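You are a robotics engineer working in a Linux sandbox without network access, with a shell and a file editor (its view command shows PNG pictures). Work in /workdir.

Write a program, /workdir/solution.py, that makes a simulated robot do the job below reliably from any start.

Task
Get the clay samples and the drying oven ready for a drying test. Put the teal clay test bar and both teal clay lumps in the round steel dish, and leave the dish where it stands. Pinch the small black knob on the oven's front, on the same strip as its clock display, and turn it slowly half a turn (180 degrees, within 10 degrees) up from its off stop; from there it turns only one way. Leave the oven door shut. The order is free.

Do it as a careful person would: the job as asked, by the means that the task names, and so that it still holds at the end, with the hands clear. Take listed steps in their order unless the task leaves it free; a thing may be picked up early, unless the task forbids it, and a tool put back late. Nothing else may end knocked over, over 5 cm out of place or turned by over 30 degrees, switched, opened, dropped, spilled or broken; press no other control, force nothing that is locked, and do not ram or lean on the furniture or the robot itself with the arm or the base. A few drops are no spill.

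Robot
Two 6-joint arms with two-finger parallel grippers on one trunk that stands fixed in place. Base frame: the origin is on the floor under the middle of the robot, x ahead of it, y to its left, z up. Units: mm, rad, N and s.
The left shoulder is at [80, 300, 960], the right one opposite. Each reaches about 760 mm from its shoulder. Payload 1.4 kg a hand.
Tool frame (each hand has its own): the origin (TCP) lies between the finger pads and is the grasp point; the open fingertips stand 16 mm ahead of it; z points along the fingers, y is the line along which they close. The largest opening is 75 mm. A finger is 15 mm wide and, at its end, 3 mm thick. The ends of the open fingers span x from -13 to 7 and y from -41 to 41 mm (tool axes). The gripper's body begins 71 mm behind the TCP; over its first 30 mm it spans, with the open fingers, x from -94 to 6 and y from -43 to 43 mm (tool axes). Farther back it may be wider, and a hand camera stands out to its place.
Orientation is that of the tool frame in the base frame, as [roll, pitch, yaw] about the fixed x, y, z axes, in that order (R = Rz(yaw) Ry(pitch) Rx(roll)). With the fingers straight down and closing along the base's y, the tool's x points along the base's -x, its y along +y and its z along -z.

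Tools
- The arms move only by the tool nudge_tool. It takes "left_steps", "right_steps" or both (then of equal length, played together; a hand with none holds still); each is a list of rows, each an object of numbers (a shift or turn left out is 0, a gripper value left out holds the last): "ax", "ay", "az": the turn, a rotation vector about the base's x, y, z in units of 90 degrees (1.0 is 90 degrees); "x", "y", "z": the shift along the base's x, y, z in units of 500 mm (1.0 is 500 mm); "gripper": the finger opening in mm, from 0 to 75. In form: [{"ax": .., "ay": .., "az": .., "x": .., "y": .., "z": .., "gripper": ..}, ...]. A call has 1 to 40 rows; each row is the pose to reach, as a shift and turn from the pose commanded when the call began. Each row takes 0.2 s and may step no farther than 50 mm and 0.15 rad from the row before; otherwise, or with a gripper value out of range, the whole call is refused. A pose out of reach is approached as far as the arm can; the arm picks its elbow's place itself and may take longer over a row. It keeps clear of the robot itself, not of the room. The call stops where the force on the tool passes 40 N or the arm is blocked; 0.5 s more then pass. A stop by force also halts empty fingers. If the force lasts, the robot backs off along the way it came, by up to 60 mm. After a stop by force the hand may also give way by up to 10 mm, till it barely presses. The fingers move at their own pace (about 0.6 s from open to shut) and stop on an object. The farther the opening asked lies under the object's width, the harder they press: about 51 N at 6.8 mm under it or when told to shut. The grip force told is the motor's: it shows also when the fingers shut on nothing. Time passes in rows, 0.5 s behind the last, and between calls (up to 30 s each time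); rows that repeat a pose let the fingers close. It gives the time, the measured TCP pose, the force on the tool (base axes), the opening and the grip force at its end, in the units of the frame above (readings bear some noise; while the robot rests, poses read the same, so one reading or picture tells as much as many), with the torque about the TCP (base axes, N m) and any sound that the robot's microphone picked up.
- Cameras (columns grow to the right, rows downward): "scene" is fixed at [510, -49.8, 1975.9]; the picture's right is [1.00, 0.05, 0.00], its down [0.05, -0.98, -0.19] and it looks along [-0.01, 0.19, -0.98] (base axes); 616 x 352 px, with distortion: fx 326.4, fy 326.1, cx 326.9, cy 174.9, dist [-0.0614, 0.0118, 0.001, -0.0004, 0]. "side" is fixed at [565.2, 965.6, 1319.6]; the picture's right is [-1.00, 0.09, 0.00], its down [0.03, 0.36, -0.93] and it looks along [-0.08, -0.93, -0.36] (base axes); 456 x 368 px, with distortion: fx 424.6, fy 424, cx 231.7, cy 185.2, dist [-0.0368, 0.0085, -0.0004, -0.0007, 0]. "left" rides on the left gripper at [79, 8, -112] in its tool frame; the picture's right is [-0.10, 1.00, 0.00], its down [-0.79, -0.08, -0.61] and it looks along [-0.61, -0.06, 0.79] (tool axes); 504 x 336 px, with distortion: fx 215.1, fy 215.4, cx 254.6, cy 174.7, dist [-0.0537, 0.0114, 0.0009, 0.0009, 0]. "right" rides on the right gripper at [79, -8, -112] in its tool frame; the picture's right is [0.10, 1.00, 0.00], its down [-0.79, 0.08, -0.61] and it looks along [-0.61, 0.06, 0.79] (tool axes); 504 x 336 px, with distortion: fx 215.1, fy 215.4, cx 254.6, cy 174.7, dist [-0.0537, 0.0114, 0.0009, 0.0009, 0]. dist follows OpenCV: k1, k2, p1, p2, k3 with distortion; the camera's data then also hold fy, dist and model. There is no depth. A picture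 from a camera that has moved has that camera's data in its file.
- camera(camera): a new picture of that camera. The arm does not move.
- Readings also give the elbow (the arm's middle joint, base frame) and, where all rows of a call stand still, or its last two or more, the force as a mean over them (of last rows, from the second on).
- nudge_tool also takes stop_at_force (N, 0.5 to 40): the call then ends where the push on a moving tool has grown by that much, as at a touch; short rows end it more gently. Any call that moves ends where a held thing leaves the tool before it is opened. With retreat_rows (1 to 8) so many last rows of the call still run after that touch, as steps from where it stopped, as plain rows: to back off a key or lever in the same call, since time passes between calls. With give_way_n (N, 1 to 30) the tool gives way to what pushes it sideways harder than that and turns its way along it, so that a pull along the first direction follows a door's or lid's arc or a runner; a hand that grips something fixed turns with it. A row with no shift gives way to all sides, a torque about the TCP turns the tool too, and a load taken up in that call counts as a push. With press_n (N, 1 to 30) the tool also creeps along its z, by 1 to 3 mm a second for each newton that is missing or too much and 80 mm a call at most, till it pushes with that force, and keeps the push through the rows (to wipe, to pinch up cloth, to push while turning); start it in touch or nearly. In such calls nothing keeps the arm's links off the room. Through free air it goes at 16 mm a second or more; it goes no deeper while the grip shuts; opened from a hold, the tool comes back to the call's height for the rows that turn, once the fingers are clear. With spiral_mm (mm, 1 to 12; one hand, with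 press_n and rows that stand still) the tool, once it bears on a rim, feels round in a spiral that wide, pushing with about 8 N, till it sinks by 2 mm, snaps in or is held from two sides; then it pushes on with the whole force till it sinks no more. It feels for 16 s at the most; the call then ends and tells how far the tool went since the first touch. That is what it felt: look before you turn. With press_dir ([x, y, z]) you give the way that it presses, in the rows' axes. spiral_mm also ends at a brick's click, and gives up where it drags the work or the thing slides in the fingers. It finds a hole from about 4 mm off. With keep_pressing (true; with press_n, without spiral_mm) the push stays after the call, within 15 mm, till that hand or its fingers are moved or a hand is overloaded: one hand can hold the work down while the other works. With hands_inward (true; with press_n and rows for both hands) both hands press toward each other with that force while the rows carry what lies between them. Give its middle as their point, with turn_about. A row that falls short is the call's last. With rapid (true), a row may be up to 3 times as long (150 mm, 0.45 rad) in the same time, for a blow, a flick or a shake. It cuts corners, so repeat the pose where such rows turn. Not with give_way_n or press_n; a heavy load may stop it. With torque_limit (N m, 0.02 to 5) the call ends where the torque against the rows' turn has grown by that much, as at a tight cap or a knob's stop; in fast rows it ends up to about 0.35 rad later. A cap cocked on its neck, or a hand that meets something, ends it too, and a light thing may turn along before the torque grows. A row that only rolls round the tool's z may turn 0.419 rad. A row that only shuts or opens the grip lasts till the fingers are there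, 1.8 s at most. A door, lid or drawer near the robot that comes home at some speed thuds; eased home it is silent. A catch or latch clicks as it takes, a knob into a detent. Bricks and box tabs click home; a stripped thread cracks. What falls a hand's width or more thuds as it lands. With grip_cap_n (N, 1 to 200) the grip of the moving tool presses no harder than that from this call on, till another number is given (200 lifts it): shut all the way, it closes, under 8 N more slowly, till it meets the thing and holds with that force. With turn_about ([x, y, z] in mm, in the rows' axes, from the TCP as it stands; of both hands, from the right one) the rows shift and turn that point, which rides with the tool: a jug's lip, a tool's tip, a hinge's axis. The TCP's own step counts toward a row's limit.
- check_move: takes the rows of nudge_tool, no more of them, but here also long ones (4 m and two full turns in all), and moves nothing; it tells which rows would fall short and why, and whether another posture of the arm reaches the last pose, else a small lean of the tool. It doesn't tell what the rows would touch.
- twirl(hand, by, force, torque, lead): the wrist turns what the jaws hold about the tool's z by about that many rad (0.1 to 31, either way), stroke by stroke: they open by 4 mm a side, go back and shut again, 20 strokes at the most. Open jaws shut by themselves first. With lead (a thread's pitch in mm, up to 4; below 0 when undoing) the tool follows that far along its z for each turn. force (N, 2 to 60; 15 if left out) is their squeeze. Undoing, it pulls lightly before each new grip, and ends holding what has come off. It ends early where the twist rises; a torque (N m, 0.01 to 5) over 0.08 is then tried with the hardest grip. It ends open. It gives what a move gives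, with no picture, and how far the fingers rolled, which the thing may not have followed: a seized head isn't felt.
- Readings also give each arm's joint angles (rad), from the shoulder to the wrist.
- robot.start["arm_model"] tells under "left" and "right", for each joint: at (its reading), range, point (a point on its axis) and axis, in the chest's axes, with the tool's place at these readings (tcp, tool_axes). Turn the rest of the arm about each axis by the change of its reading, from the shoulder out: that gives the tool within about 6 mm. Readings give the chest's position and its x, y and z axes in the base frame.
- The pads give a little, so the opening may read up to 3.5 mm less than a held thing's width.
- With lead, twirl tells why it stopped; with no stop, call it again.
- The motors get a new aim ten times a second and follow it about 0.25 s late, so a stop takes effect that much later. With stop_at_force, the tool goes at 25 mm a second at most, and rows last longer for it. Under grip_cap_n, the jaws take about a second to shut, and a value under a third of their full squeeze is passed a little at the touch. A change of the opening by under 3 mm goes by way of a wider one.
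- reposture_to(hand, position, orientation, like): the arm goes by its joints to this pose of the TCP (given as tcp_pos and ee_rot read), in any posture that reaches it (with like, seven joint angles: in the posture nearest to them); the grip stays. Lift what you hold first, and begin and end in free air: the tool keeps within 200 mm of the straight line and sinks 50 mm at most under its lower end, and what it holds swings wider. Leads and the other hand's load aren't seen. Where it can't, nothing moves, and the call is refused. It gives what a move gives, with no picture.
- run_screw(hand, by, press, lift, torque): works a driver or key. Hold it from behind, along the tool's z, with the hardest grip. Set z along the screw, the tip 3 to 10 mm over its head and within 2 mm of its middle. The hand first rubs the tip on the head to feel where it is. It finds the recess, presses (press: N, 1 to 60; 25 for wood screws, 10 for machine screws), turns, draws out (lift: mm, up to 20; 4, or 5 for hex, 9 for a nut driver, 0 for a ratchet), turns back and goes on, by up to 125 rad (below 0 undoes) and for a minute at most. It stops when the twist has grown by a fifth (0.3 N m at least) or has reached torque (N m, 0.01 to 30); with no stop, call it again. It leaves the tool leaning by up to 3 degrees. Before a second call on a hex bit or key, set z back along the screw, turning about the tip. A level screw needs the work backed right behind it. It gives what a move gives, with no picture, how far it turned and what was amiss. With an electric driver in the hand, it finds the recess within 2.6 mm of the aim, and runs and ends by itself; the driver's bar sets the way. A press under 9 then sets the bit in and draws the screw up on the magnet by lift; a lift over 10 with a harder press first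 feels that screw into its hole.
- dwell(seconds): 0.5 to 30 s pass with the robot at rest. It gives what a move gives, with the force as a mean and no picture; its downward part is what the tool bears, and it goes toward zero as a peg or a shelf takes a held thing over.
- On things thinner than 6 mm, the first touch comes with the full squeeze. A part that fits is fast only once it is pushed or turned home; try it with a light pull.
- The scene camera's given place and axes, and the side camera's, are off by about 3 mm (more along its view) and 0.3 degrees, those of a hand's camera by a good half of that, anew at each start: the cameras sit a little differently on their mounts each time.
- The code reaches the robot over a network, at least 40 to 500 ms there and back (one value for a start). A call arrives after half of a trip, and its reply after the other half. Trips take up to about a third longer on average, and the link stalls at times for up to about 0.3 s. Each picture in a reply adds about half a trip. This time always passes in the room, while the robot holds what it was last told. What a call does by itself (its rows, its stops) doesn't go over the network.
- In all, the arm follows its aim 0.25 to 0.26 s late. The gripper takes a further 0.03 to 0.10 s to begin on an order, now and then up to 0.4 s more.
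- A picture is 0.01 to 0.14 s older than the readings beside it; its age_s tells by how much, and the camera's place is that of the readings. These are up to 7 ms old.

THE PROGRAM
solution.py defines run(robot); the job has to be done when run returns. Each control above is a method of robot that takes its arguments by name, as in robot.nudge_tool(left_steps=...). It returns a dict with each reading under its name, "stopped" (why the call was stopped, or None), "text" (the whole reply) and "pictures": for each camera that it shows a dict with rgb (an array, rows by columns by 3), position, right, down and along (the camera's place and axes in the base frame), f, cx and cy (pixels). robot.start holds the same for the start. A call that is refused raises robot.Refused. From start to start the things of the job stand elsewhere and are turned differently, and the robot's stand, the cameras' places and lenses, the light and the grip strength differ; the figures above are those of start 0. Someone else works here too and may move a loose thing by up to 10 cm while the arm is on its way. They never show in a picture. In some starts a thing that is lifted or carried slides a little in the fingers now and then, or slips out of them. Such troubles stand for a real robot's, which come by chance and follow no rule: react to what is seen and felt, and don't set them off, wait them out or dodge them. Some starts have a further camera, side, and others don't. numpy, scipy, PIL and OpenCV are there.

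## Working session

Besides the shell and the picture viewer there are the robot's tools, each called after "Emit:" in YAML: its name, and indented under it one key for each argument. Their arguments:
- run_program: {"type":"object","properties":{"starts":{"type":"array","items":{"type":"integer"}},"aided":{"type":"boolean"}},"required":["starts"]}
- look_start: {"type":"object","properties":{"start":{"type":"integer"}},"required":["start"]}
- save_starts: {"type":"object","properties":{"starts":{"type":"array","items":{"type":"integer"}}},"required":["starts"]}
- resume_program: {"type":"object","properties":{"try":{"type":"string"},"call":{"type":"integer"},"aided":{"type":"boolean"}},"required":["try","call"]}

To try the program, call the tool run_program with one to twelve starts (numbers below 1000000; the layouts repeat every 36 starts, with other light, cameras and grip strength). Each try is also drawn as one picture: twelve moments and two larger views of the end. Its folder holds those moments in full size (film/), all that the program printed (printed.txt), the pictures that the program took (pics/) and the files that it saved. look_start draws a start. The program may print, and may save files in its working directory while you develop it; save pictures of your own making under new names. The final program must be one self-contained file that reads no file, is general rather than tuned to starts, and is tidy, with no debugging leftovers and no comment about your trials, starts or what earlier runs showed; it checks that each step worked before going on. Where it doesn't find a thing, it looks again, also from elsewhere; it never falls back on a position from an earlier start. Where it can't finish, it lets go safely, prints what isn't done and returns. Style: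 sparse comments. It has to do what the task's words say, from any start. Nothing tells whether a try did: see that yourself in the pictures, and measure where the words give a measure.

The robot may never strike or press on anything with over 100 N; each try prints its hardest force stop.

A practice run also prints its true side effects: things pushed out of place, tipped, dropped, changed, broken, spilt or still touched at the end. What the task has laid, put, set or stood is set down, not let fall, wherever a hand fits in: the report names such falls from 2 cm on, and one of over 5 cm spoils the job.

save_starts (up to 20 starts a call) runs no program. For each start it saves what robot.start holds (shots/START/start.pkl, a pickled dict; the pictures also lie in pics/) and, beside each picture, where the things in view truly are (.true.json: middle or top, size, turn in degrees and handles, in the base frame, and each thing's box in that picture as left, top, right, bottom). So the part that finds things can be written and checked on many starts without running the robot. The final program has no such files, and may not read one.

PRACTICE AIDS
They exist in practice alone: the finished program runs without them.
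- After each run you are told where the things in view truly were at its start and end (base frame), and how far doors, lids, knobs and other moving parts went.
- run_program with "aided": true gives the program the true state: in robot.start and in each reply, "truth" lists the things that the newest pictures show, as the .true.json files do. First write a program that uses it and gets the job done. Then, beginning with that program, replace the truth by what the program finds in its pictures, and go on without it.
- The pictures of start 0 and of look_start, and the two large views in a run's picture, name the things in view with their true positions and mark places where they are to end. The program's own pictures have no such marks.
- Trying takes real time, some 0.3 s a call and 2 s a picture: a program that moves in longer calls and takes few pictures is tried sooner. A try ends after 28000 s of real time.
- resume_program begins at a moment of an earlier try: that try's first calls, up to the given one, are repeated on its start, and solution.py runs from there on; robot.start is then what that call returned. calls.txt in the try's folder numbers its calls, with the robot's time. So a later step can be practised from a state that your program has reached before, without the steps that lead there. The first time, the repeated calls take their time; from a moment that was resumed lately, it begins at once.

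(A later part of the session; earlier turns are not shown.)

View /workdir/runs/037_start219/film.png

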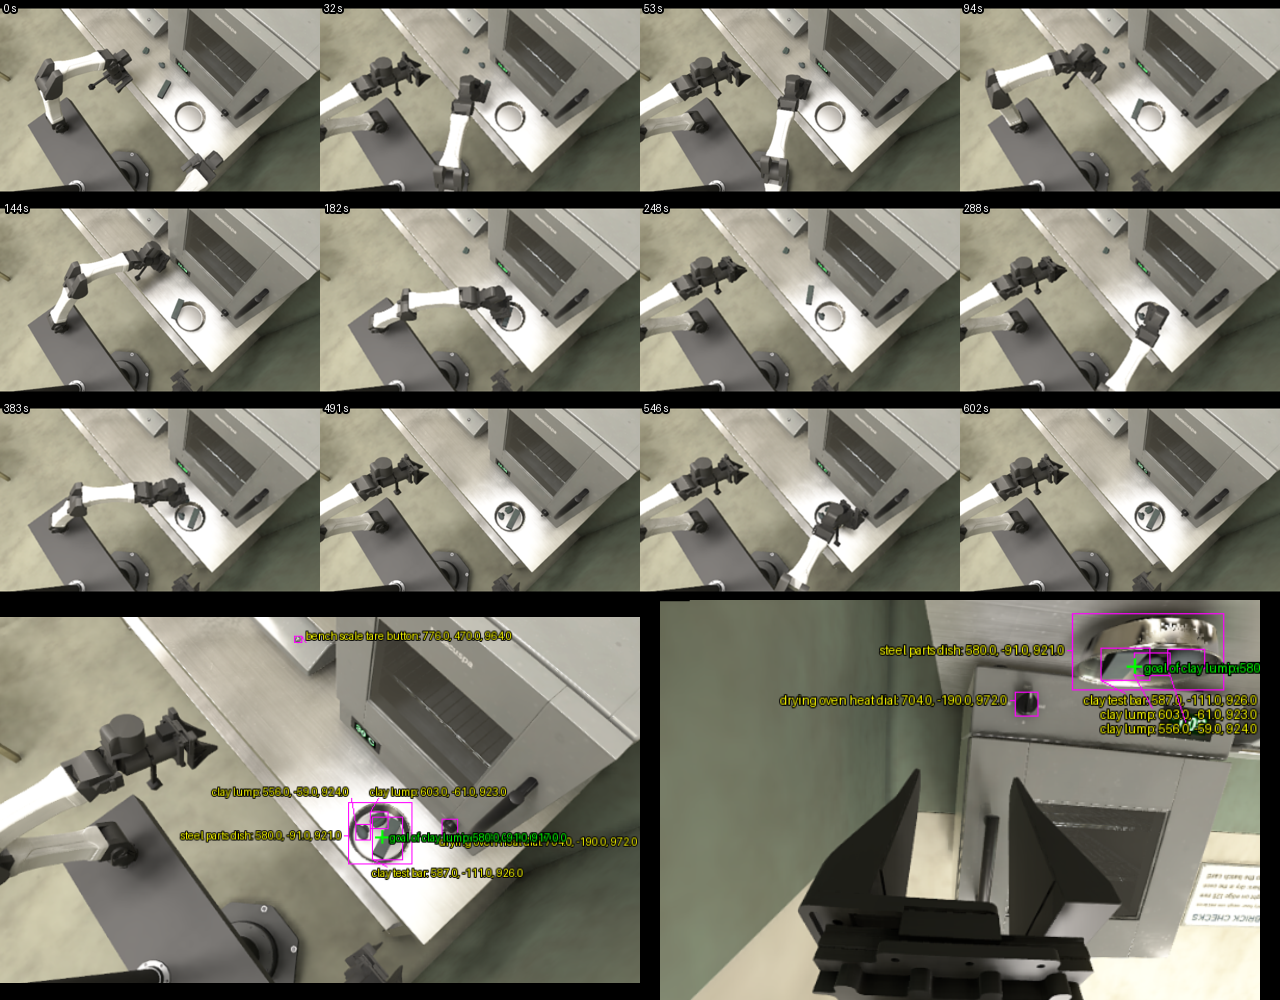

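```bash
cd /workdir && sed -n 14,175p runs/037_start219/trace.txt | cut -c1-230
```

```text
      #9 t23 r rows 11 tcp [ 531.4 -184.6 1008.3] F [-8.3 -1.9 -4.2] w 75.0 0.0  
   #10 observe(view:right) -> {dish:0.96 oven:0.96} off [ 0.5 -0.5  0.5 -1.1 -0.6  2.2] tcp [1.5 4.4 3.2]
   #10 look_out(right [ 642.5 -183.8    0. ]) -> view:right 
#10 t23 look_out(right [642.4 -23.8   0. ])
      #11 t26 r rows 7 tcp [ 481.7  -29.3 1005.9] F [-9.  -8.2 -5.5] w 75.0 0.1  
   #12 observe(view:right) -> {bar:0.98 dish:0.97 firs:1.00 oven:0.87 seco:0.89} off [ 0.5 -0.4  0.7 -1.3 -0.5  2. ] tcp [0.7 5.8 2. ]
   #12 look_out(right [642.4 -23.8   0. ]) -> view:right 
#12 t26 pick(right T(15.4 bar right t51 l0 s0 o56 h24 None))
      #13 t32 r rows 7 tcp [545.1  87.9 970.7] F [-3.7 -3.1 -0.8] w 55.9 0.1  
   #14 observe(view:right) -> {bar:0.97 dish:0.93 firs:1.00 oven:0.93 seco:0.94} off [ 0.5 -0.4  0.5 -0.9 -0.7  1.9] tcp [-1.7  5.   3.3]
      #15 t35 r rows 5 tcp [559.9  93.5 943.5] F [-7.7 -5.6 -0.9] w 55.9 0.0  
      #16 t37 r rows 2 tcp [567.3  97.1 941.1] F [-7.2 -5.8  0.4] w 55.9 0.0  
      #17 t38 r rows 2 tcp [562.8  95.3 931.6] F [-9.1 -8.9 -2.1] w 55.9 0.0  
      #18 t40 r rows 3 tcp [564.   96.9 940. ] F [12.1 10.3  0.6] w 55.9 0.0  
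      #19 t41 r rows 3 tcp [568.5  97.9 932.9] F [-10.1  -9.3  -2.7] w 55.9 0.1  
      #20 t43 r rows 2 tcp [575.6 101.8 924.8] F [1.  0.7 1. ] w 55.9 0.1  
      #21 t44 r rows 2 tcp [573.2  98.4 918.7] F [3.8 4.2 2. ] w 55.9 0.0  
      #22 t45 r rows 2 tcp [577.4 100.9 915.7] F [3.5 3.7 1.9] w 55.9 0.1  
      #23 t47 r rows 2 tcp [576.5 102.4 915.5] F [0.4 0.4 0.4] w 55.9 0.1  
      #24 t48 r rows 2 tcp [578.2 100.9 914.2] F [-6.1 -4.4 -0.8] w 55.9 0.0  
   #24 approach([576.5 106.5 918.3] arr 2.00) -> 0.79 err [ 0.1 -0.2  0.1] sag [-0.1 -0.1  0.2 -0.3  0.   0.1]
      #25 t50 r rows 4 tcp [579.5 101.2 914.6] F [4.2 3.  2.4] w 29.6 52.6  
      #26 t53 r rows 8 tcp [577.7  98.7 920.9] F [-11.7  -8.6  -3.2] w 29.6 52.5  
   #26 pick(right T(15.4 bar right t51 l0 s0 o56 h24 None)) -> None {dish:[579.9 -87.7   0.    0.    0. ] firs:[663.1 228.    0.    0.    0. ] oven:[ 713.8 -185.8    0.3    0.     0. ] seco:[650.2 353.9   0.    0.    0. ]} in []
      TRUE 
#26 t53 set_down(right T(15.4 bar right t51 l0 s0 o56 h24 None))
   #27 observe(view:scene) -> {dish:0.99 firs:1.00 oven:0.98 seco:1.00} 
      #28 t60 r rows 29 tcp [569.1 -78.4 988.6] F [-7.9 -2.9 -3.7] w 0.0 37.8 stopped in row 29 (right hand): the held thing left the tool; the commanded pose is now the measured one 
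#28 t60 let_go(right)
      #29 t63 r rows 4 tcp [569.3 -78.9 988.8] F [ 1.  -0.1 -0.2] w 10.0 0.1  
      #30 t64 r rows 1 tcp [569.3 -78.9 988.8] F [-0.3 -0.3 -0.2] w 10.0 0.0  
Setback: the right hand has lost its load.
#30 t64 survey()
      #31 t68 r rows 12 tcp [ 394.1 -300.7 1065.4] F [2.  0.  3.3] w 10.0 0.1  
   #33 find_dish( view:scene) -> [0.64 [580.5 -88.7   0.    0.    0. ]] 
   #33 observe(view:scene) -> {dish:0.79 oven:0.98} 
   #33 find_clay( view:scene) -> {firs:[661.  223.7   0.    0.    0. ] seco:[652.4 351.6   0.    0.    0. ]} 
   #33 observe(view:scene) -> {dish:0.79 firs:1.00 oven:0.98 seco:1.00} 
#33 t69 look_out(right [ 585.6 -107.   -21.3])
      #34 t74 r rows 10 tcp [ 474.2 -112.4 1006.7] F [-5.2 -3.1 -4. ] w 74.6 0.0  
   #35 observe(view:right) -> {dish:0.75 firs:1.00 oven:0.83} off [ 0.5 -0.6  0.5 -1.  -0.6  2. ] tcp [0.5 4.  3.3]
   #35 look_out(right [ 585.6 -107.   -21.3]) -> view:right 
   #35 find_clay( view:right) -> {} 
   #35 observe(view:right) -> {dish:0.76 firs:1.00 oven:0.82} off [ 0.5 -0.6  0.5 -1.  -0.6  2. ] tcp [0.4 3.9 3.4]
      #36 t79 r rows 10 tcp [ 394.6 -302.  1057. ] F [2.2 0.9 2.5] w 74.6 0.2  
#37 t80 calibrate(left)
#37 t80 look_out(left [642.2 233.9   0. ])
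      #38 t83 l rows 10 tcp [ 532.1  233.  1007. ] F [-5.   2.  -1.9] w 75.0 0.0  
   #39 observe(view:left) -> {dish:0.40 firs:0.95 oven:0.97 seco:1.00} off [ 0.6 -1.1 -0.4  1.7 -0.1 -1.9] tcp [-5.5  4.1  8.2]
   #39 look_out(left [642.2 233.9   0. ]) -> view:left 
#39 t83 look_out(left [642.7 113.9   0. ])
      #40 t86 l rows 6 tcp [536.3 107.  999.3] F [-6.2  4.8 -3.3] w 75.0 0.0  
   #41 observe(view:left) -> {dish:0.30 firs:1.00 oven:0.93 seco:1.00} off [ 0.2 -1.3  0.2  1.3 -0.1 -2.3] tcp [-5.3  2.7  7.4]
   #41 look_out(left [642.7 113.9   0. ]) -> view:left 
#41 t86 look_out(left [605.4  54.3   2. ])
      #42 t89 l rows 4 tcp [ 500.4   49.6 1003.1] F [-0.6 -0.9 -1.2] w 75.0 0.1  
   #43 observe(view:left) -> {dish:0.56 firs:1.00 oven:0.80 seco:0.96} off [ 0.  -1.1  0.1  1.1 -0.  -2.3] tcp [-4.8  1.6  6.7]
   #43 look_out(left [605.4  54.3   2. ]) -> view:left 
   #43 find_clay( view:left) -> {} 
   #43 observe(view:left) -> {dish:0.57 firs:1.00 oven:0.85 seco:0.95} off [-0.  -1.1  0.2  1.   0.1 -2.4] tcp [-4.6  1.3  6.3]
#43 t89 look_out(left [609.1 229.5  13.8])
      #44 t94 l rows 8 tcp [ 503.5  230.6 1004.2] F [ 5.3 -0.8  2.1] w 75.0 0.0  
   #45 observe(view:left) -> {dish:0.42 firs:0.88 oven:0.88 seco:1.00} off [ 0.3 -1.3  0.2  1.   0.  -2. ] tcp [-5.   2.2  7.2]
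   #45 look_out(left [609.1 229.5  13.8]) -> view:left 
   #45 find_clay( view:left) -> {} 
   #45 observe(view:left) -> {dish:0.42 firs:0.88 oven:0.88 seco:1.00} off [ 0.4 -1.3  0.1  1.   0.  -2. ] tcp [-5.   2.5  7.2]
#45 t94 look_out(left [646.3 373.5  -4.8])
      #46 t98 l rows 7 tcp [ 539.5  372.9 1001.4] F [-4.3 -0.3 -2.4] w 75.0 0.1  
   #47 observe(view:left) -> {firs:0.75 oven:0.99 seco:1.00} off [ 0.4 -1.2  0.2  0.8  0.3 -2. ] tcp [-5.3  2.2  7.2]
   #47 look_out(left [646.3 373.5  -4.8]) -> view:left 
   #47 find_clay( view:left) -> {} 
   #47 observe(view:left) -> {firs:0.75 oven:1.00 seco:1.00} off [ 0.4 -1.2  0.1  0.8  0.3 -2. ] tcp [-5.2  2.3  7.3]
      #48 t103 l rows 11 tcp [ 398.3  299.3 1060. ] F [3.4 0.6 3.1] w 75.0 0.1  
#49 t104 look_out(right [ 630.9 -252.    -7.1])
      #50 t107 r rows 10 tcp [ 518.3 -255.8 1005.7] F [-8.3 -0.9 -4.5] w 74.6 0.0  
   #51 observe(view:right) -> {dish:0.86 oven:0.97} off [ 0.2 -0.7  0.5 -1.  -0.4  2.1] tcp [1.4 2.  4.1]
   #51 look_out(right [ 630.9 -252.    -7.1]) -> view:right 
   #51 find_clay( view:right) -> {} 
   #51 observe(view:right) -> {dish:0.86 oven:0.97} off [ 0.2 -0.7  0.5 -1.  -0.5  2.1] tcp [1.4 1.9 4.1]
      #52 t112 r rows 10 tcp [ 393.7 -301.  1058.5] F [1.4 0.4 3.1] w 74.6 0.1  
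#53 t113 look_out(left [583.9 548.1   1.7])
      #54 t117 l rows 12 tcp [ 480.3  549.8 1001.9] F [-4.8 -4.9 -2.5] w 75.0 0.0  
   #55 observe(view:left) -> {firs:0.53 oven:0.95 seco:1.00} off [ 0.2 -1.3  0.1  0.5  0.6 -2.1] tcp [-4.3 -0.8  8.7]
   #55 look_out(left [583.9 548.1   1.7]) -> view:left 
   #55 find_clay( view:left) -> {} 
   #55 observe(view:left) -> {firs:0.53 oven:0.97 seco:1.00} off [ 0.1 -1.3  0.   0.6  0.7 -2.1] tcp [-4.4 -0.8  8.9]
#55 t117 look_out(left [762.  276.6   1.1])
      #56 t122 l rows 12 tcp [604.8 270.8 999.6] F [ 3.  -0.2  1.3] w 75.0 0.0  
   #57 observe(view:left) -> {firs:0.93 oven:1.00 seco:1.00} off [ 0.3 -1.   0.2  0.9  0.4 -2.2] tcp [-4.3  2.1  6.2]
   #57 look_out(left [762.  276.6   1.1]) -> view:left 
   #57 find_clay( view:left) -> {} 
   #57 observe(view:left) -> {firs:0.93 oven:1.00 seco:1.00} off [ 0.3 -1.   0.2  0.8  0.4 -2.2] tcp [-4.3  2.2  6.1]
   #57 survey() -> None {dish:[582.6 -87.1   0.    0.    0. ] firs:[662.9 224.2   0.3   0.    0. ] oven:[ 715.3 -186.7    0.3    0.     0. ] seco:[648.9 352.3   0.3   0.    0. ]} in []
      TRUE 
#57 t122 pick(left T(8.5 first lump left t45 l0 s-2 o70 h0 None))
      #58 t127 l rows 4 tcp [625.  219.8 965.7] F [-10.6   2.3  -2.2] w 70.0 0.0  
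   #59 observe(view:left) -> {firs:1.00 oven:0.84 seco:0.89} off [ 0.2 -1.   0.4  0.8  0.2 -2.2] tcp [-4.1  2.1  5.1]
      #60 t129 l rows 2 tcp [628.5 219.7 969.2] F [-6.7  0.6 -1. ] w 70.0 0.1  
      #61 t131 l rows 5 tcp [642.4 220.9 943.5] F [-5.9  0.9 -0.8] w 70.0 0.0  
      #62 t133 l rows 2 tcp [645.8 221.6 936.1] F [-0.2  0.5 -0.2] w 70.0 0.0  
      #63 t134 l rows 2 tcp [650.9 219.5 928.8] F [-9.7  1.4 -0.7] w 70.0 0.0  
      #64 t135 l rows 2 tcp [654.5 220.7 922.6] F [-3.9  0.3 -1.3] w 70.0 0.0  
      #65 t137 l rows 2 tcp [659.6 221.6 912.9] F [-12.    1.7  -0.3] w 70.0 0.1  
   #65 approach([655.7 222.4 918.3] arr 2.00) -> 1.69 err [0.8 1.2 0.7] sag [ 0.1 -0.1  0.  -0.1 -0.1 -0. ]
      #66 t138 l rows 2 tcp [661.  221.  912.3] F [-11.8   0.8  -0.5] w 70.0 0.3  
      #67 t139 l rows 2 tcp [661.  221.  912.3] F [-1.  -0.3  3.1] w 69.9 0.1  
      #68 t142 l rows 4 tcp [662.6 220.5 912.3] F [-0.7 -0.4  2.3] w 43.5 25.3  
      #69 t144 l rows 3 tcp [660.3 220.9 920.2] F [-6.8  0.4 -3.2] w 43.5 25.3  
   #69 pick(left T(8.5 first lump left t45 l0 s-2 o70 h0 None)) -> None {dish:[582.6 -87.1   0.    0.    0. ] oven:[ 715.4 -186.7    0.3    0.     0. ] seco:[648.8 352.2   0.3   0.    0. ]} in []
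      TRUE 
#69 t144 set_down(left T(8.5 first lump left t45 l0 s-2 o70 h0 None))
   #70 observe(view:scene) -> {dish:0.78 oven:0.93} 
      #71 t151 l rows 27 tcp [556.5 -64.1 967.5] F [-13.3   9.6  -4.6] w 43.2 24.1  
   #72 observe(view:left) -> {dish:0.60 oven:0.60} off [ 0.  -0.8  0.2  0.9  0.5 -2.7] tcp [-3.2  1.8  4.9]
      #73 t154 l rows 3 tcp [563.9 -66.3 970.7] F [-8.   5.5 -2.6] w 43.2 24.1  
      #74 t155 l rows 3 tcp [564.5 -67.9 959.8] F [-12.4   9.2  -4. ] w 43.2 24.7  
      #75 t157 l rows 3 tcp [568.5 -70.  959. ] F [-9.   7.1 -1.8] w 43.2 24.1  
      #76 t158 l rows 2 tcp [567.7 -69.8 959.5] F [ 6.8 -4.7  3.1] w 43.2 24.3  
      #77 t160 l rows 2 tcp [567.5 -70.2 959. ] F [ 3.3 -3.4  4.1] w 43.2 24.4  
   #77 approach([559.6 -65.3 932.1] arr 2.50) -> 33.47 err [ 5.3 -3.3 32.7] sag [ 0.1 -0.2  0.1 -0.3 -0.1 -0. ]
      #78 t164 l rows 18 tcp [567.9 -60.4 967.4] F [-4.8  2.8 -2. ] w 43.2 24.4  
   #79 observe(view:left) -> {dish:0.56 oven:0.53} off [ 0.1 -0.6  0.   1.   0.6 -2.6] tcp [-3.1  2.5  4.1]
      #80 t167 l rows 3 tcp [568.  -58.3 974.6] F [-7.8  4.6 -4.3] w 43.2 24.4  
      #81 t168 l rows 3 tcp [567.3 -60.6 971. ] F [-7.4  5.1 -3.5] w 43.2 24.5  
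      #82 t171 l rows 6 tcp [568.5 -62.4 960.9] F [ 8.2 -5.2  2.2] w 43.2 24.2  
      #83 t173 l rows 6 tcp [573.3 -63.4 958.8] F [-8.   3.7 -0.2] w 43.2 24.0  
      #84 t174 l rows 4 tcp [573.  -62.6 959.6] F [ 7.7 -5.8  3.3] w 43.2 24.0  
      #85 t176 l rows 2 tcp [570.5 -62.4 959.6] F [ 2.8 -2.1  0.4] w 43.2 23.8  
   #85 approach([564.4 -57.5 932.1] arr 2.50) -> 33.66 err [ 3.9 -2.7 33.3] sag [ 0.1 -0.4  0.2 -0.4 -0.  -0. ]
      #86 t182 l rows 25 tcp [567.4 -58.8 970.7] F [-10.9   7.1  -3.9] w 43.2 24.8  
   #87 observe(view:left) -> {dish:0.55 oven:0.65} off [-0.  -0.7 -0.1  1.   0.7 -2.6] tcp [-3.1  1.9  5.4]
      #88 t184 l rows 2 tcp [567.9 -60.8 970.5] F [-3.   2.6 -1.3] w 0.0 40.8 stopped in row 1 (left hand): the held thing left the tool; the commanded pose is now the measured one 
#88 t184 let_go(left)
      #89 t186 l rows 4 tcp [567.9 -60.5 970.8] F [-4.2  2.2 -2.1] w 10.0 0.0  
      #90 t187 l rows 1 tcp [567.9 -60.5 970.8] F [-5.3  2.7 -2. ] w 10.0 0.2  
Setback: the left hand has lost its load.
#90 t187 survey()
      #91 t195 l rows 36 tcp [ 397.9  300.9 1064.2] F [ 3.8 -0.6  2.3] w 10.0 0.1  
   #93 find_dish( view:scene) -> [0.83 [581.  -90.6   0.    0.    0. ]] 
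   #93 observe(view:scene) -> {dish:0.99 oven:0.98} 
   #93 find_clay( view:scene) -> {bar:[572.9 -84.7   0.5  13.    0. ] firs:[654.2 349.8   0.    0.    0. ] seco:[560.7 -56.8   0.   13.    0. ]} 
   #93 observe(view:scene) -> {bar:0.73 dish:0.99 firs:1.00 oven:0.98 seco:1.00} 
   #93 survey() -> None {bar:[573.2 -82.1  30.1  13.    0. ] dish:[582.1 -89.6   0.    0.    0. ] firs:[653.7 351.4   0.4   0.    0. ] oven:[ 716.5 -187.2    0.4    0.     0. ] seco:[560.1 -61.    0.4  13.    0. ]} in [bar second 
      TRUE 
#93 t196 pick(right T(3.8 bar right t45 l10 s28 o56 h30 None))
      #94 t203 r rows 13 tcp [591.2 -75.3 977. ] F [-11.7  -4.   -2.6] w 55.6 0.0  
   #95 observe(view:right) -> {bar:0.81 dish:0.94 firs:1.00 oven:0.79 seco:0.86} off [ 0.1 -0.3  0.4 -1.2 -0.5  1.9] tcp [2.3 2.2 3.3]
      #96 t206 r rows 3 tcp [598.9 -67.7 977.2] F [-9.4 -3.4 -2.5] w 55.6 0.1  
   #97 observe(view:right) -> {bar:0.94 dish:0.90 firs:1.00 oven:0.83 seco:0.82} off [ 0.2 -0.3  0.4 -1.2 -0.5  1.9] tcp [2.2 2.4 3.3]
      #98 t209 r rows 2 tcp [601.1 -67.3 976.4] F [-8.2 -2.4 -1.5] w 55.6 0.0  
      #99 t210 r rows 4 tcp [601.9 -68.9 957.6] F [-0.3 -0.9  1.8] w 55.6 0.1  
      #100 t212 r rows 2 tcp [601.6 -68.3 946.9] F [-2.5 -1.3  1.9] w 55.6 0.2  
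      #101 t213 r rows 2 tcp [602.7 -67.9 941.1] F [-1.  0.  2.] w 55.6 0.1  
      #102 t214 r rows 2 tcp [602.8 -68.6 933.4] F [1.6 0.3 3.3] w 55.6 0.1  
   #102 approach([604.1 -65.3 936.4] arr 2.00) -> 1.26 err [ 0.6 -0.5  0.3] sag [-0.1  0.  -0.2 -0.1  0.  -0.1]
      #103 t216 r rows 4 tcp [604.1 -67.1 934.3] F [0.8 0.  0.9] w 24.7 52.8  
      #104 t218 r rows 3 tcp [603.6 -68.3 936.3] F [-6.5 -2.1 -3.4] w 24.7 53.4  
   #104 pick(right T(3.8 bar right t45 l10 s28 o56 h30 None)) -> None {dish:[583.3 -87.4   0.    0.    0. ] firs:[652.6 351.6   0.4   0.    0. ] oven:[ 716.6 -187.6    0.3    0.     0. ] seco:[560.7 -55.4   0.4  13.    0. ]} in [s
      TRUE 
#104 t218 set_down(right T(22.3 bar right t45 l-54 s28 o26 h30 [600.   71.7   0.8   0.    0. ]))
   #105 observe(view:scene) -> {firs:1.00 oven:0.98} 
      #106 t226 r rows 28 tcp [593.2  87.8 950.6] F [ 4.1  5.1 -0.1] w 24.7 52.6  
```

```bash
cd /workdir && cat src/3_planning.py
```

```text
FURNITURE = (STRIP, DOOR, HANDLE, SCALE, KNOB)
RISE, SKIM, REACH, KNOB_OPENING = 57.0, 14.0, 660.0, 52.0
HEADINGS = rad(np.arange(-180, 180, 15))
Hold = namedtuple("Hold", "tilt lean shift opening")
Transfer = namedtuple("Transfer", "merit name hand hold heading spot")
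Rake = namedtuple("Rake", "merit name hand p R pull")
Strokes = namedtuple("Strokes", "merit hand tilt back spin size")


class Room:
    """Clearances to the fixtures and to loose things, which may be brushed by some millimetres."""

    def __init__(self, belief, brush=0.0, furniture=FURNITURE, surface=BENCH):
        self.oven, self.brush, self.surface = belief["oven"], brush, surface
        self.things = {name: belief[name] for name in belief.known - {"oven"}}
        self.furniture = [box for box in furniture + (BENCH,) if box != surface]
        self.elbow_error = {hand: belief[hand][2] for hand in HANDS}

    def without(self, *names):
        room = copy.copy(self)
        room.things = {name: place for name, place in self.things.items() if name not in names}
        return room

    def distance(self, P):
        local = into(P, self.oven)
        near = [box_distance(local, box) for box in self.furniture] + [local[..., 1] - WALL_Y]
        near += [box_distance(P, box) for box in (TRUNK, MAST)]
        return np.minimum.reduce(near + [thing_distance(P, *thing) + self.brush for thing in self.things.items()])

    def inland(self, P):
        """How far points are from the bench's open edges."""
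        local = into(P, self.oven)
        return np.minimum(local[..., 0] - BENCH_FRONT, local[..., 1] - BENCH_END)

    def joint_slack(self, hand, q):
        """A joint near its limit counts as a tight place; an elbow that reads too straight does so sooner."""
        low = q - Q_LOW
        low = np.minimum(low, low / (1 + 40 * max(self.elbow_error[hand] - 0.015, 0) * ELBOW))
        return np.array(150 * np.nan_to_num(np.minimum(low, Q_HIGH - q), nan=-1.0).min(-1))

    def slack(self, hand, q, width, tips_may_touch=True):
        """Spare millimetres round an arm."""
        room = self.joint_slack(hand, q)
        ok = room > -3
        if ok.any():
            P, radii, doubt = arm_spheres(hand, q[ok], width)
            surface = box_distance(into(P, self.oven), self.surface) + 10 * tips_may_touch * (doubt < 2.6)
            room[ok] = np.minimum(room[ok], (np.minimum(self.distance(P), surface) - radii - doubt).min(-1))
        return np.where(ok, room, -150.0)


def best_curve(paths, slack, margin, cost):
    """Of curves (curve, step, joint) the cheapest that keeps the margin, as far as its ends do."""
    s = np.linspace(0, 1, paths.shape[1])
    first, last = np.maximum(slack[0, [0, -1]], -15) - 2
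    slack[:, 0] = 99
    lack = np.maximum(np.minimum(margin, np.minimum(first + 40 * s, last + 40 * (1 - s))) - slack, 0).max(1)
    k = np.argmin(lack + cost)
    return paths[k], lack[k]


def route(room, hand, start, goal, width, rng):
    """A smooth way through free air in joint space, or None."""
    s = np.linspace(0, 1, 25)[:, None]
    for count, size in ((1, 0), (120, 0.3), (300, 0.7)):
        bends = rng.normal(size=(count, 2, 1, 6)) * size * rng.random((count, 1, 1, 1)) * (0.6, 1, 1, 1, 1, 0.7)
        paths = start + s * (goal - start) + 3 * s * (1 - s) * ((1 - s) * bends[:, 0] + s * bends[:, 1])
        cost = 3 * np.sqrt(np.square(bends).sum((1, 2, 3)))
        path, lack = best_curve(paths, room.slack(hand, paths, width, False), 22, cost)
        if lack < 2:
            break
    return path if lack < 14 else None


def carry_slack(room, hand, p, R, width, load):
    carried = room.distance(p[..., None, :] + load @ np.swapaxes(R, -1, -2)).min(-1)
    return np.minimum.reduce([room.slack(hand, inverse(hand, p, R), width), carried, 0.3 * room.inland(p)])


def carry_route(room, hand, start, goal, width, load, rng):
    """A level way for a hand with a load, well within the bench's edges, or None."""
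    (p0, R0), (p1, R1) = start, goal
    turn = turn_between(R0, R1)
    s = np.linspace(0, 1, 25)
    bump = 4 * s * (1 - s)
    for count, size in ((1, 0), (300, 1)):
        bends = rng.normal(size=(count, 5)) * size * rng.random((count, 1))
        round_about = (rng.random((count, 1)) < 0.3 * size) * -np.copysign(2 * np.pi, turn[2])
        p = p0 + s[:, None] * (p1 - p0) + bump[:, None] * np.c_[70 * bends[:, :2], 10 * abs(bends[:, 2])][:, None]
        R = rot(Z, s * round_about + bump * 0.5 * bends[:, 3:4]) @ Rotation.from_rotvec(s[:, None] * turn).as_matrix()
        R = R @ R0 @ rot(Y, bump * 0.15 * bends[:, 4:])
        slack = carry_slack(room, hand, p, R, width, load)
        path, lack = best_curve(inverse(hand, p, R), slack, 10, np.linalg.norm(bends, axis=1))
        if lack < 2:
            break
    return path if lack < 8 and np.isfinite(path).all() else None


def skim(room, hand, path, width, load, hop):
    """Lowers a load's way to just over the bench where there is room, so that what slips cannot roll far,
    and raises it by a hop over the dish's rim, so that what has slid down a little does not catch there."""
    p, R = forward(hand, np.linspace(path[:-1], path[1:], 3, axis=1).reshape(-1, 6))
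    way, depths = way_out(R), np.linspace(0, 1 - SKIM / RISE, 8)[:, None]
    slack = carry_slack(room, hand, p - depths[..., None] * way, R, width, load)
    r = np.linalg.norm((p[:, None] + load @ np.swapaxes(R, 1, 2))[..., :2] - room.things["dish"][:2], axis=2)
    depth = (depths * np.cumprod(slack >= np.minimum(slack[0], 11), 0) * (r.min(1) > DISH_R)).max(0)
    depth[(r.min(1) < DISH_R + 12) & (r.max(1) > DISH_R - 4)] = -hop / RISE
    along = np.cumsum(0.5 + np.linalg.norm(np.diff(p, axis=0, prepend=p[:1]), axis=1))
    depth = (depth + abs(along[:, None] - along) / 45).min(1)
    return inverse(hand, p - depth[:, None] * way, R, nearest=True)


def grip_width(name):
    return 30.0 if name == "bar" else 42.0


def pinch_pose(name, hold, place, heading):
    """Tool poses that pinch a piece at a place, with the fingertips just off what it lies on."""
    tips = np.r_[finger_points(hold.opening, 1), finger_points(hold.opening, -1)] - PINCH
    height = max(14.0 * (name == "bar"), 2 - (tips @ tool(0, hold.tilt, hold.lean)[2]).min())
    x, y, yaw, rise, pitch = np.moveaxis(np.asarray(place, float), -1, 0)
    z = BENCH_Z + rise + height - hold.shift * np.cos(heading - yaw) * np.tan(pitch)
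    centre = np.stack(np.broadcast_arrays(x, y, z), -1) + hold.shift * apply(rot(Z, heading), X)
    R = tool(heading, hold.tilt, hold.lean)
    return centre - R @ PINCH, R


def way_out(R, rise=0.0):
    """From a pinch to carrying height: straight up in the dish, else back along the fingers too."""
    return (RISE - min(rise, DISH_FLOOR)) * Z - (0 if rise else 0.8 * RISE) * R[..., 2] * (1, 1, 0)


def pinch_slack(room, hand, name, hold, place, heading, width):
    p, R = pinch_pose(name, hold, place, heading)
    way = way_out(R, place[..., 3].max())
    slack = room.joint_slack(hand, inverse(hand, p + way, R))
    for part in (0, 0.4, 1):
        ok = slack > -14
        slack[ok] = np.minimum(slack[ok], room.slack(hand, inverse(hand, (p + part * way)[ok], R[ok]), width))
    return slack


def holds(name):
    """Ways to hold a piece, with what speaks against each."""
    bar = name == "bar"
    leans, shifts = ((0, -10, 10, -19, 19), (0, -15, 15, -28, 28, -37, 37)) if bar else ((0, -9, 9), (-2,))
    for tilt, lean, shift, narrow in itertools.product((-15, 0, 10, 20, 30, 38, 45, 51, 55), leans, shifts, (0, 1)):
        cost = abs(tilt - 20) / 20 + (lean / (9 if bar else 3.5)) ** 2 + (shift / 17) ** 2 + 2.5 * narrow
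        yield Hold(rad(tilt), rad(lean), shift, (56.0 if bar else 70.0) - 12 * narrow), cost


def merit(slack):
    return np.minimum(slack, 7) + 0.15 * np.minimum(slack, 20)


def places(xy, yaw, rise=0.0):
    return np.c_[xy, yaw, np.full(len(xy), rise), np.zeros(len(xy))]


def dish_slots(name, dish, contents, waiting):
    """Places in the dish, with their clearance, that leave room for the waiting pieces."""
    x, y = grid(*[np.arange(-44, 45, 4.0)] * 2)
    level = BENCH_Z + DISH_FLOOR + 12
    spots = np.c_[x, y, np.full_like(x, level)][np.hypot(x, y) < 46] + (dish[0], dish[1], 0)
    yaw, along, aside = grid(HEADINGS[:12], (-7, 0, 7), (-21, -14, -7, 0, 7, 14, 21))
    bars = places(dish[:2] + apply(rot(Z, yaw), np.c_[along, aside, 0 * yaw])[:, :2], yaw, DISH_FLOOR)
    bar_room = DISH_FLOOR_R + 1 - np.hypot(50 + abs(along), 15 + abs(aside))
    reach = np.min([np.linalg.norm(spots[:, :2] - ARM_BASE[hand][:2], axis=1) for hand in HANDS], 0)
    lump_room = np.minimum(DISH_FLOOR_R + 2 - LUMP_R - np.linalg.norm(spots[:, :2] - dish[:2], axis=1), REACH - reach)
    for other, place in contents.items():
        lump_room = np.minimum(lump_room, thing_distance(spots, other, place) - LUMP_R)
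        bar_room = np.minimum(bar_room, [thing_distance(np.r_[place[:2], level], "bar", bar) - LUMP_R for bar in bars])
    apart = np.linalg.norm(spots[:, None] - spots, axis=2) - 2 * LUMP_R
    beside = np.array([thing_distance(spots, "bar", bar) - LUMP_R for bar in bars])

    def with_another(room):
        return np.minimum(room, np.minimum(apart, room).max(1))

    if name == "bar":
        for k, room in enumerate(np.minimum(beside, lump_room) if waiting else ()):
            bar_room[k] = min(bar_room[k], (with_another(room) if len(waiting) > 1 else room).max())
        keep = np.argsort(-bar_room)[:100]
        return np.r_[bars[keep], bars[keep] + (0, 0, np.pi, 0, 0)], np.tile(bar_room[keep], 2)
    if "bar" in waiting:
        lump_room = np.minimum(lump_room, np.minimum(beside, bar_room[:, None]).max(0))
    if set(waiting) - {"bar"}:
        lump_room = with_another(lump_room)
    k, heading = grid(np.argsort(-lump_room)[:40], HEADINGS)
    return places(spots[k, :2], heading, DISH_FLOOR), lump_room[k]


def drop_slack(room, hand, name, hold, slots, width):
    """A light touch of the fingers does no harm in the dish; a tighter place than need be does."""
    spots, clearance = slots
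    spare = clearance - min(clearance.max(), 0)
    inside = pinch_slack(room, hand, name, hold, spots, spots[:, 2], width + 8)
    return np.minimum(inside + 2, np.minimum(spare, 2 * spare) + 4 + room.brush)


def relay_spots(room, name):
    """Free places in the middle of the bench."""
    x, y, heading = grid((-172, -145, -115, -85), np.arange(-60, 620, 40.0), HEADINGS)
    spots = places(out_of(np.c_[x, y, 0 * x], room.oven)[:, :2], heading)
    shape = corners((-50, 0, 50), (-15, 15), [0]) if name == "bar" else ring(LUMP_R, 0, 8)
    P = np.c_[spots[:, :2], np.full(len(x), BENCH_Z + 15)][:, None] + shape @ np.swapaxes(rot(Z, heading), 1, 2)
    outside = np.linalg.norm(spots[:, :2] - room.things["dish"][:2], axis=1) > DISH_R
    return spots[outside & (room.distance(P).min(1) > 28) & (room.inland(P).min(1) > 22)]


def plan_transfers(room, name, place, slots):
    """Ways to bring a piece into the dish, or to a spot from which that can be done; the best first."""
    headings = place[2] + np.array([0, np.pi]) if name == "bar" else HEADINGS
    width = grip_width(name)
    picks, plans = [], []
    for hand, (hold, cost) in itertools.product(HANDS, holds(name)):
        slack = pinch_slack(room, hand, name, hold, place, headings, hold.opening)
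        value = merit(slack) - 0.5 * abs(wrap(headings - np.arctan2(*(place[:2] - ARM_BASE[hand][:2])[::-1])))
        if slack.max() > -2:
            picks.append((value.max() - cost, hand, hold, headings[np.argmax(value)]))
    picks.sort(key=lambda pick: -pick[0])
    for hand in HANDS:
        for value, _, hold, heading in [pick for pick in picks if pick[1] == hand][:25]:
            slack = drop_slack(room, hand, name, hold, slots, width).max()
            if slack > -10:
                plans.append(Transfer(value + merit(slack), name, hand, hold, heading, None))
    spots = relay_spots(room, name)
    if picks and len(spots) and max([plan.merit for plan in plans], default=-99) < picks[0][0] + 4:
        onward = np.full(len(spots), -99.0)
        for hand, (hold, cost) in itertools.product(HANDS, holds(name)):
            if cost < 1.6 and abs(hold.shift) < 5 and not hold.lean:
                drop = drop_slack(room, hand, name, hold, slots, width).max()
                if drop > -10:
                    pick = pinch_slack(room, hand, name, hold, spots, spots[:, 2], hold.opening)
                    onward = np.maximum(onward, merit(pick - 4) + merit(drop) - cost)
        same = np.linalg.norm(spots[:, None, :2] - spots[:, :2], axis=2) < 1
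        if name == "bar":
            same &= abs(wrap(spots[:, None, 2] - spots[:, 2], np.pi)) < 0.01
        onward = np.where(same, onward, -99).max(1)
        onward -= 0.03 * np.maximum(90 - room.inland(np.c_[spots[:, :2], spots[:, 3]]), 0)
        for value, hand, hold, heading in picks[:6]:
            put = pinch_slack(room, hand, name, hold, spots, spots[:, 2], width + 14)
            total = merit(put) + onward - 0.3 * abs(wrap(spots[:, 2] - heading))
            k = np.argmax(np.where(put > 0, total, -999))
            if put[k] > 0 and onward[k] > -15:
                plans.append(Transfer(value + total[k] - 25, name, hand, hold, heading, spots[k]))
    return sorted(plans, key=lambda plan: -plan.merit)


def plan_rolls(room, plan, sense):
    """For a bar that was picked up off its side: spots at which the leaning hand lays it over, the best first."""
    spots, plans = relay_spots(room, "bar"), []
    for lean in (54, 58, 62) if len(spots) else ():
        hold = plan.hold._replace(lean=sense * rad(lean), opening=26.0)
        slack = pinch_slack(room, plan.hand, "bar", hold, spots, spots[:, 2], 36)
        value = merit(slack) + lean / 3 - 0.3 * abs(wrap(spots[:, 2] - plan.heading))
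        value -= 0.05 * np.maximum(90 - room.inland(spots[:, :3] * (1, 1, 0)), 0)
        plans += [plan._replace(merit=value[k], hold=hold, spot=spots[k]) for k in np.flatnonzero(slack > 0)]
    return sorted(plans, key=lambda plan: -plan.merit)


def plan_rakes(room, name, place):
    """For a piece that no hand can pinch: shut fingertips reach over it and draw it onto the open bench."""
    half = np.array([50.0, 15.0] if name == "bar" else [14.0, 14.0])
    options = []
    for hand, along, way, over in itertools.product(HANDS, (-35, 0, 35) if name == "bar" else (0,), HEADINGS[::2], (5, -6)):
        back = rot(Z, way) @ X
        start = out_of((along, 0, BENCH_Z + (25 if name == "bar" else 19)), place)
        local = -back @ frame(place)[0]
        edge = ((half * np.sign(local[:2] + 1e-9) - (along, 0)) / (local[:2] + 1e-9)).min()
        tip = start - (edge + over) * back - 3 * (over > 0) * Z
        pull = 65 * back
        swept = out_of(SHAPES[name], place) + np.linspace(0.4, 1, 3)[:, None, None] * pull
        gain = np.linalg.norm(start - ARM_BASE[hand]) - np.linalg.norm(start + pull - ARM_BASE[hand])
        free = min(room.distance(swept).min(), room.inland(swept).min() - 25)
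        if free < 0 or edge > 30:
            continue
        heading, tilt, roll = grid(way + np.pi + rad([-40, -20, 0, 20, 40]), rad(np.arange(25, 71, 5)), rad(np.arange(-90, 91, 30)))
        R = tool(heading, tilt) @ rot(Z, roll)
        tips = apply(R[:, None], finger_points(0, 1)[:2])
        p = tip - tips[np.arange(len(R)), tips[..., 2].argmin(1)]
        slack = np.minimum.reduce([room.slack(hand, inverse(hand, p + d, R), 0) for d in (0, pull, 30 * Z + 0.3 * pull)])
        value = merit(slack) - 3 * tilt - 2 * abs(heading - way - np.pi) + over / 4 + gain / 15 + min(free, 30) / 6
        k = np.argmax(value)
        if slack[k] > -2:
            options.append(Rake(value[k], name, hand, p[k], R[k], pull))
    return options


def rest_joints(room, hand):
    """A folded arm, turned away from the bench as far as that is needed."""
    side = 1 if hand == "left" else -1
    q = FOLDED + np.outer(side * rad([0, 20, 40, 60, 90, 120, 135]), np.eye(6)[0])
    gap = BENCH_FRONT - into(forward(hand, q)[0], room.oven)[:, 0]
    return q[np.argmax(np.minimum(gap, 90) + np.minimum(room.slack(hand, q, OPEN), 40) - 5 * abs(q[:, 0]))]


def lookout(room, hand, target):
    """Joints at which the hand's camera sees a point of the bench with the oven behind it, or None."""
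    turn, tilt, back, up = grid(rad(np.arange(-75, 76, 15)), rad([25, 35, 45]), (70, 110, 160), (110, 140))
    heading = room.oven[2] + turn
    p = np.r_[target[:2], BENCH_Z] - back[:, None] * apply(rot(Z, heading), X) + up[:, None] * Z
    q = inverse(hand, p, tool(heading, tilt))
    slack = room.slack(hand, q, OPEN, False)
    k = np.argmax(np.minimum(slack, 45) - 12 * abs(turn) - 20 * abs(tilt - rad(35)) - abs(back - 110) / 15)
    return q[k] if slack[k] > 28 else None


def knob_pose(oven, tilt, spin, back):
    """Tool poses that pinch the knob's round body, spun about its axis and drawn back along it."""
    R = rot(Z, oven[2]) @ rot(X, spin) @ tool(0, tilt)
    return out_of((-11 - back, 0, KNOB_Z), oven) - R @ (0, 0, 12), R


def plan_strokes(belief):
    """The way of turning the knob that has the most room, in few strokes."""
    room = Room(belief, 0, FURNITURE[:-1], STRIP)
    tilts, spins = rad(np.arange(50, 91, 2.5)), rad(np.arange(-120, 121, 5))
    tilt, spin = np.meshgrid(tilts, spins, indexing="ij")
    options = []
    for hand, back in itertools.product(HANDS, (0, 2)):
        ways = [inverse(hand, *knob_pose(room.oven, tilt, spin, back + d)) for d in (0, 15, 35)]
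        slack = room.slack(hand, np.array(ways), KNOB_OPENING).min(0)
        for size in (65, 50, 40):
            worst = np.lib.stride_tricks.sliding_window_view(slack, size // 5 + 1, axis=1).min(2)
            value = merit(worst) - abs(spins[:worst.shape[1]] + rad(size) / 2) - 2 * abs(tilts[:, None] - rad(62))
            i, j = np.unravel_index(np.argmax(value), value.shape)
            options.append(Strokes(value[i, j] + size / 8 - back / 2, hand, tilts[i], back, spins[j], rad(size)))
    return max(options)
```

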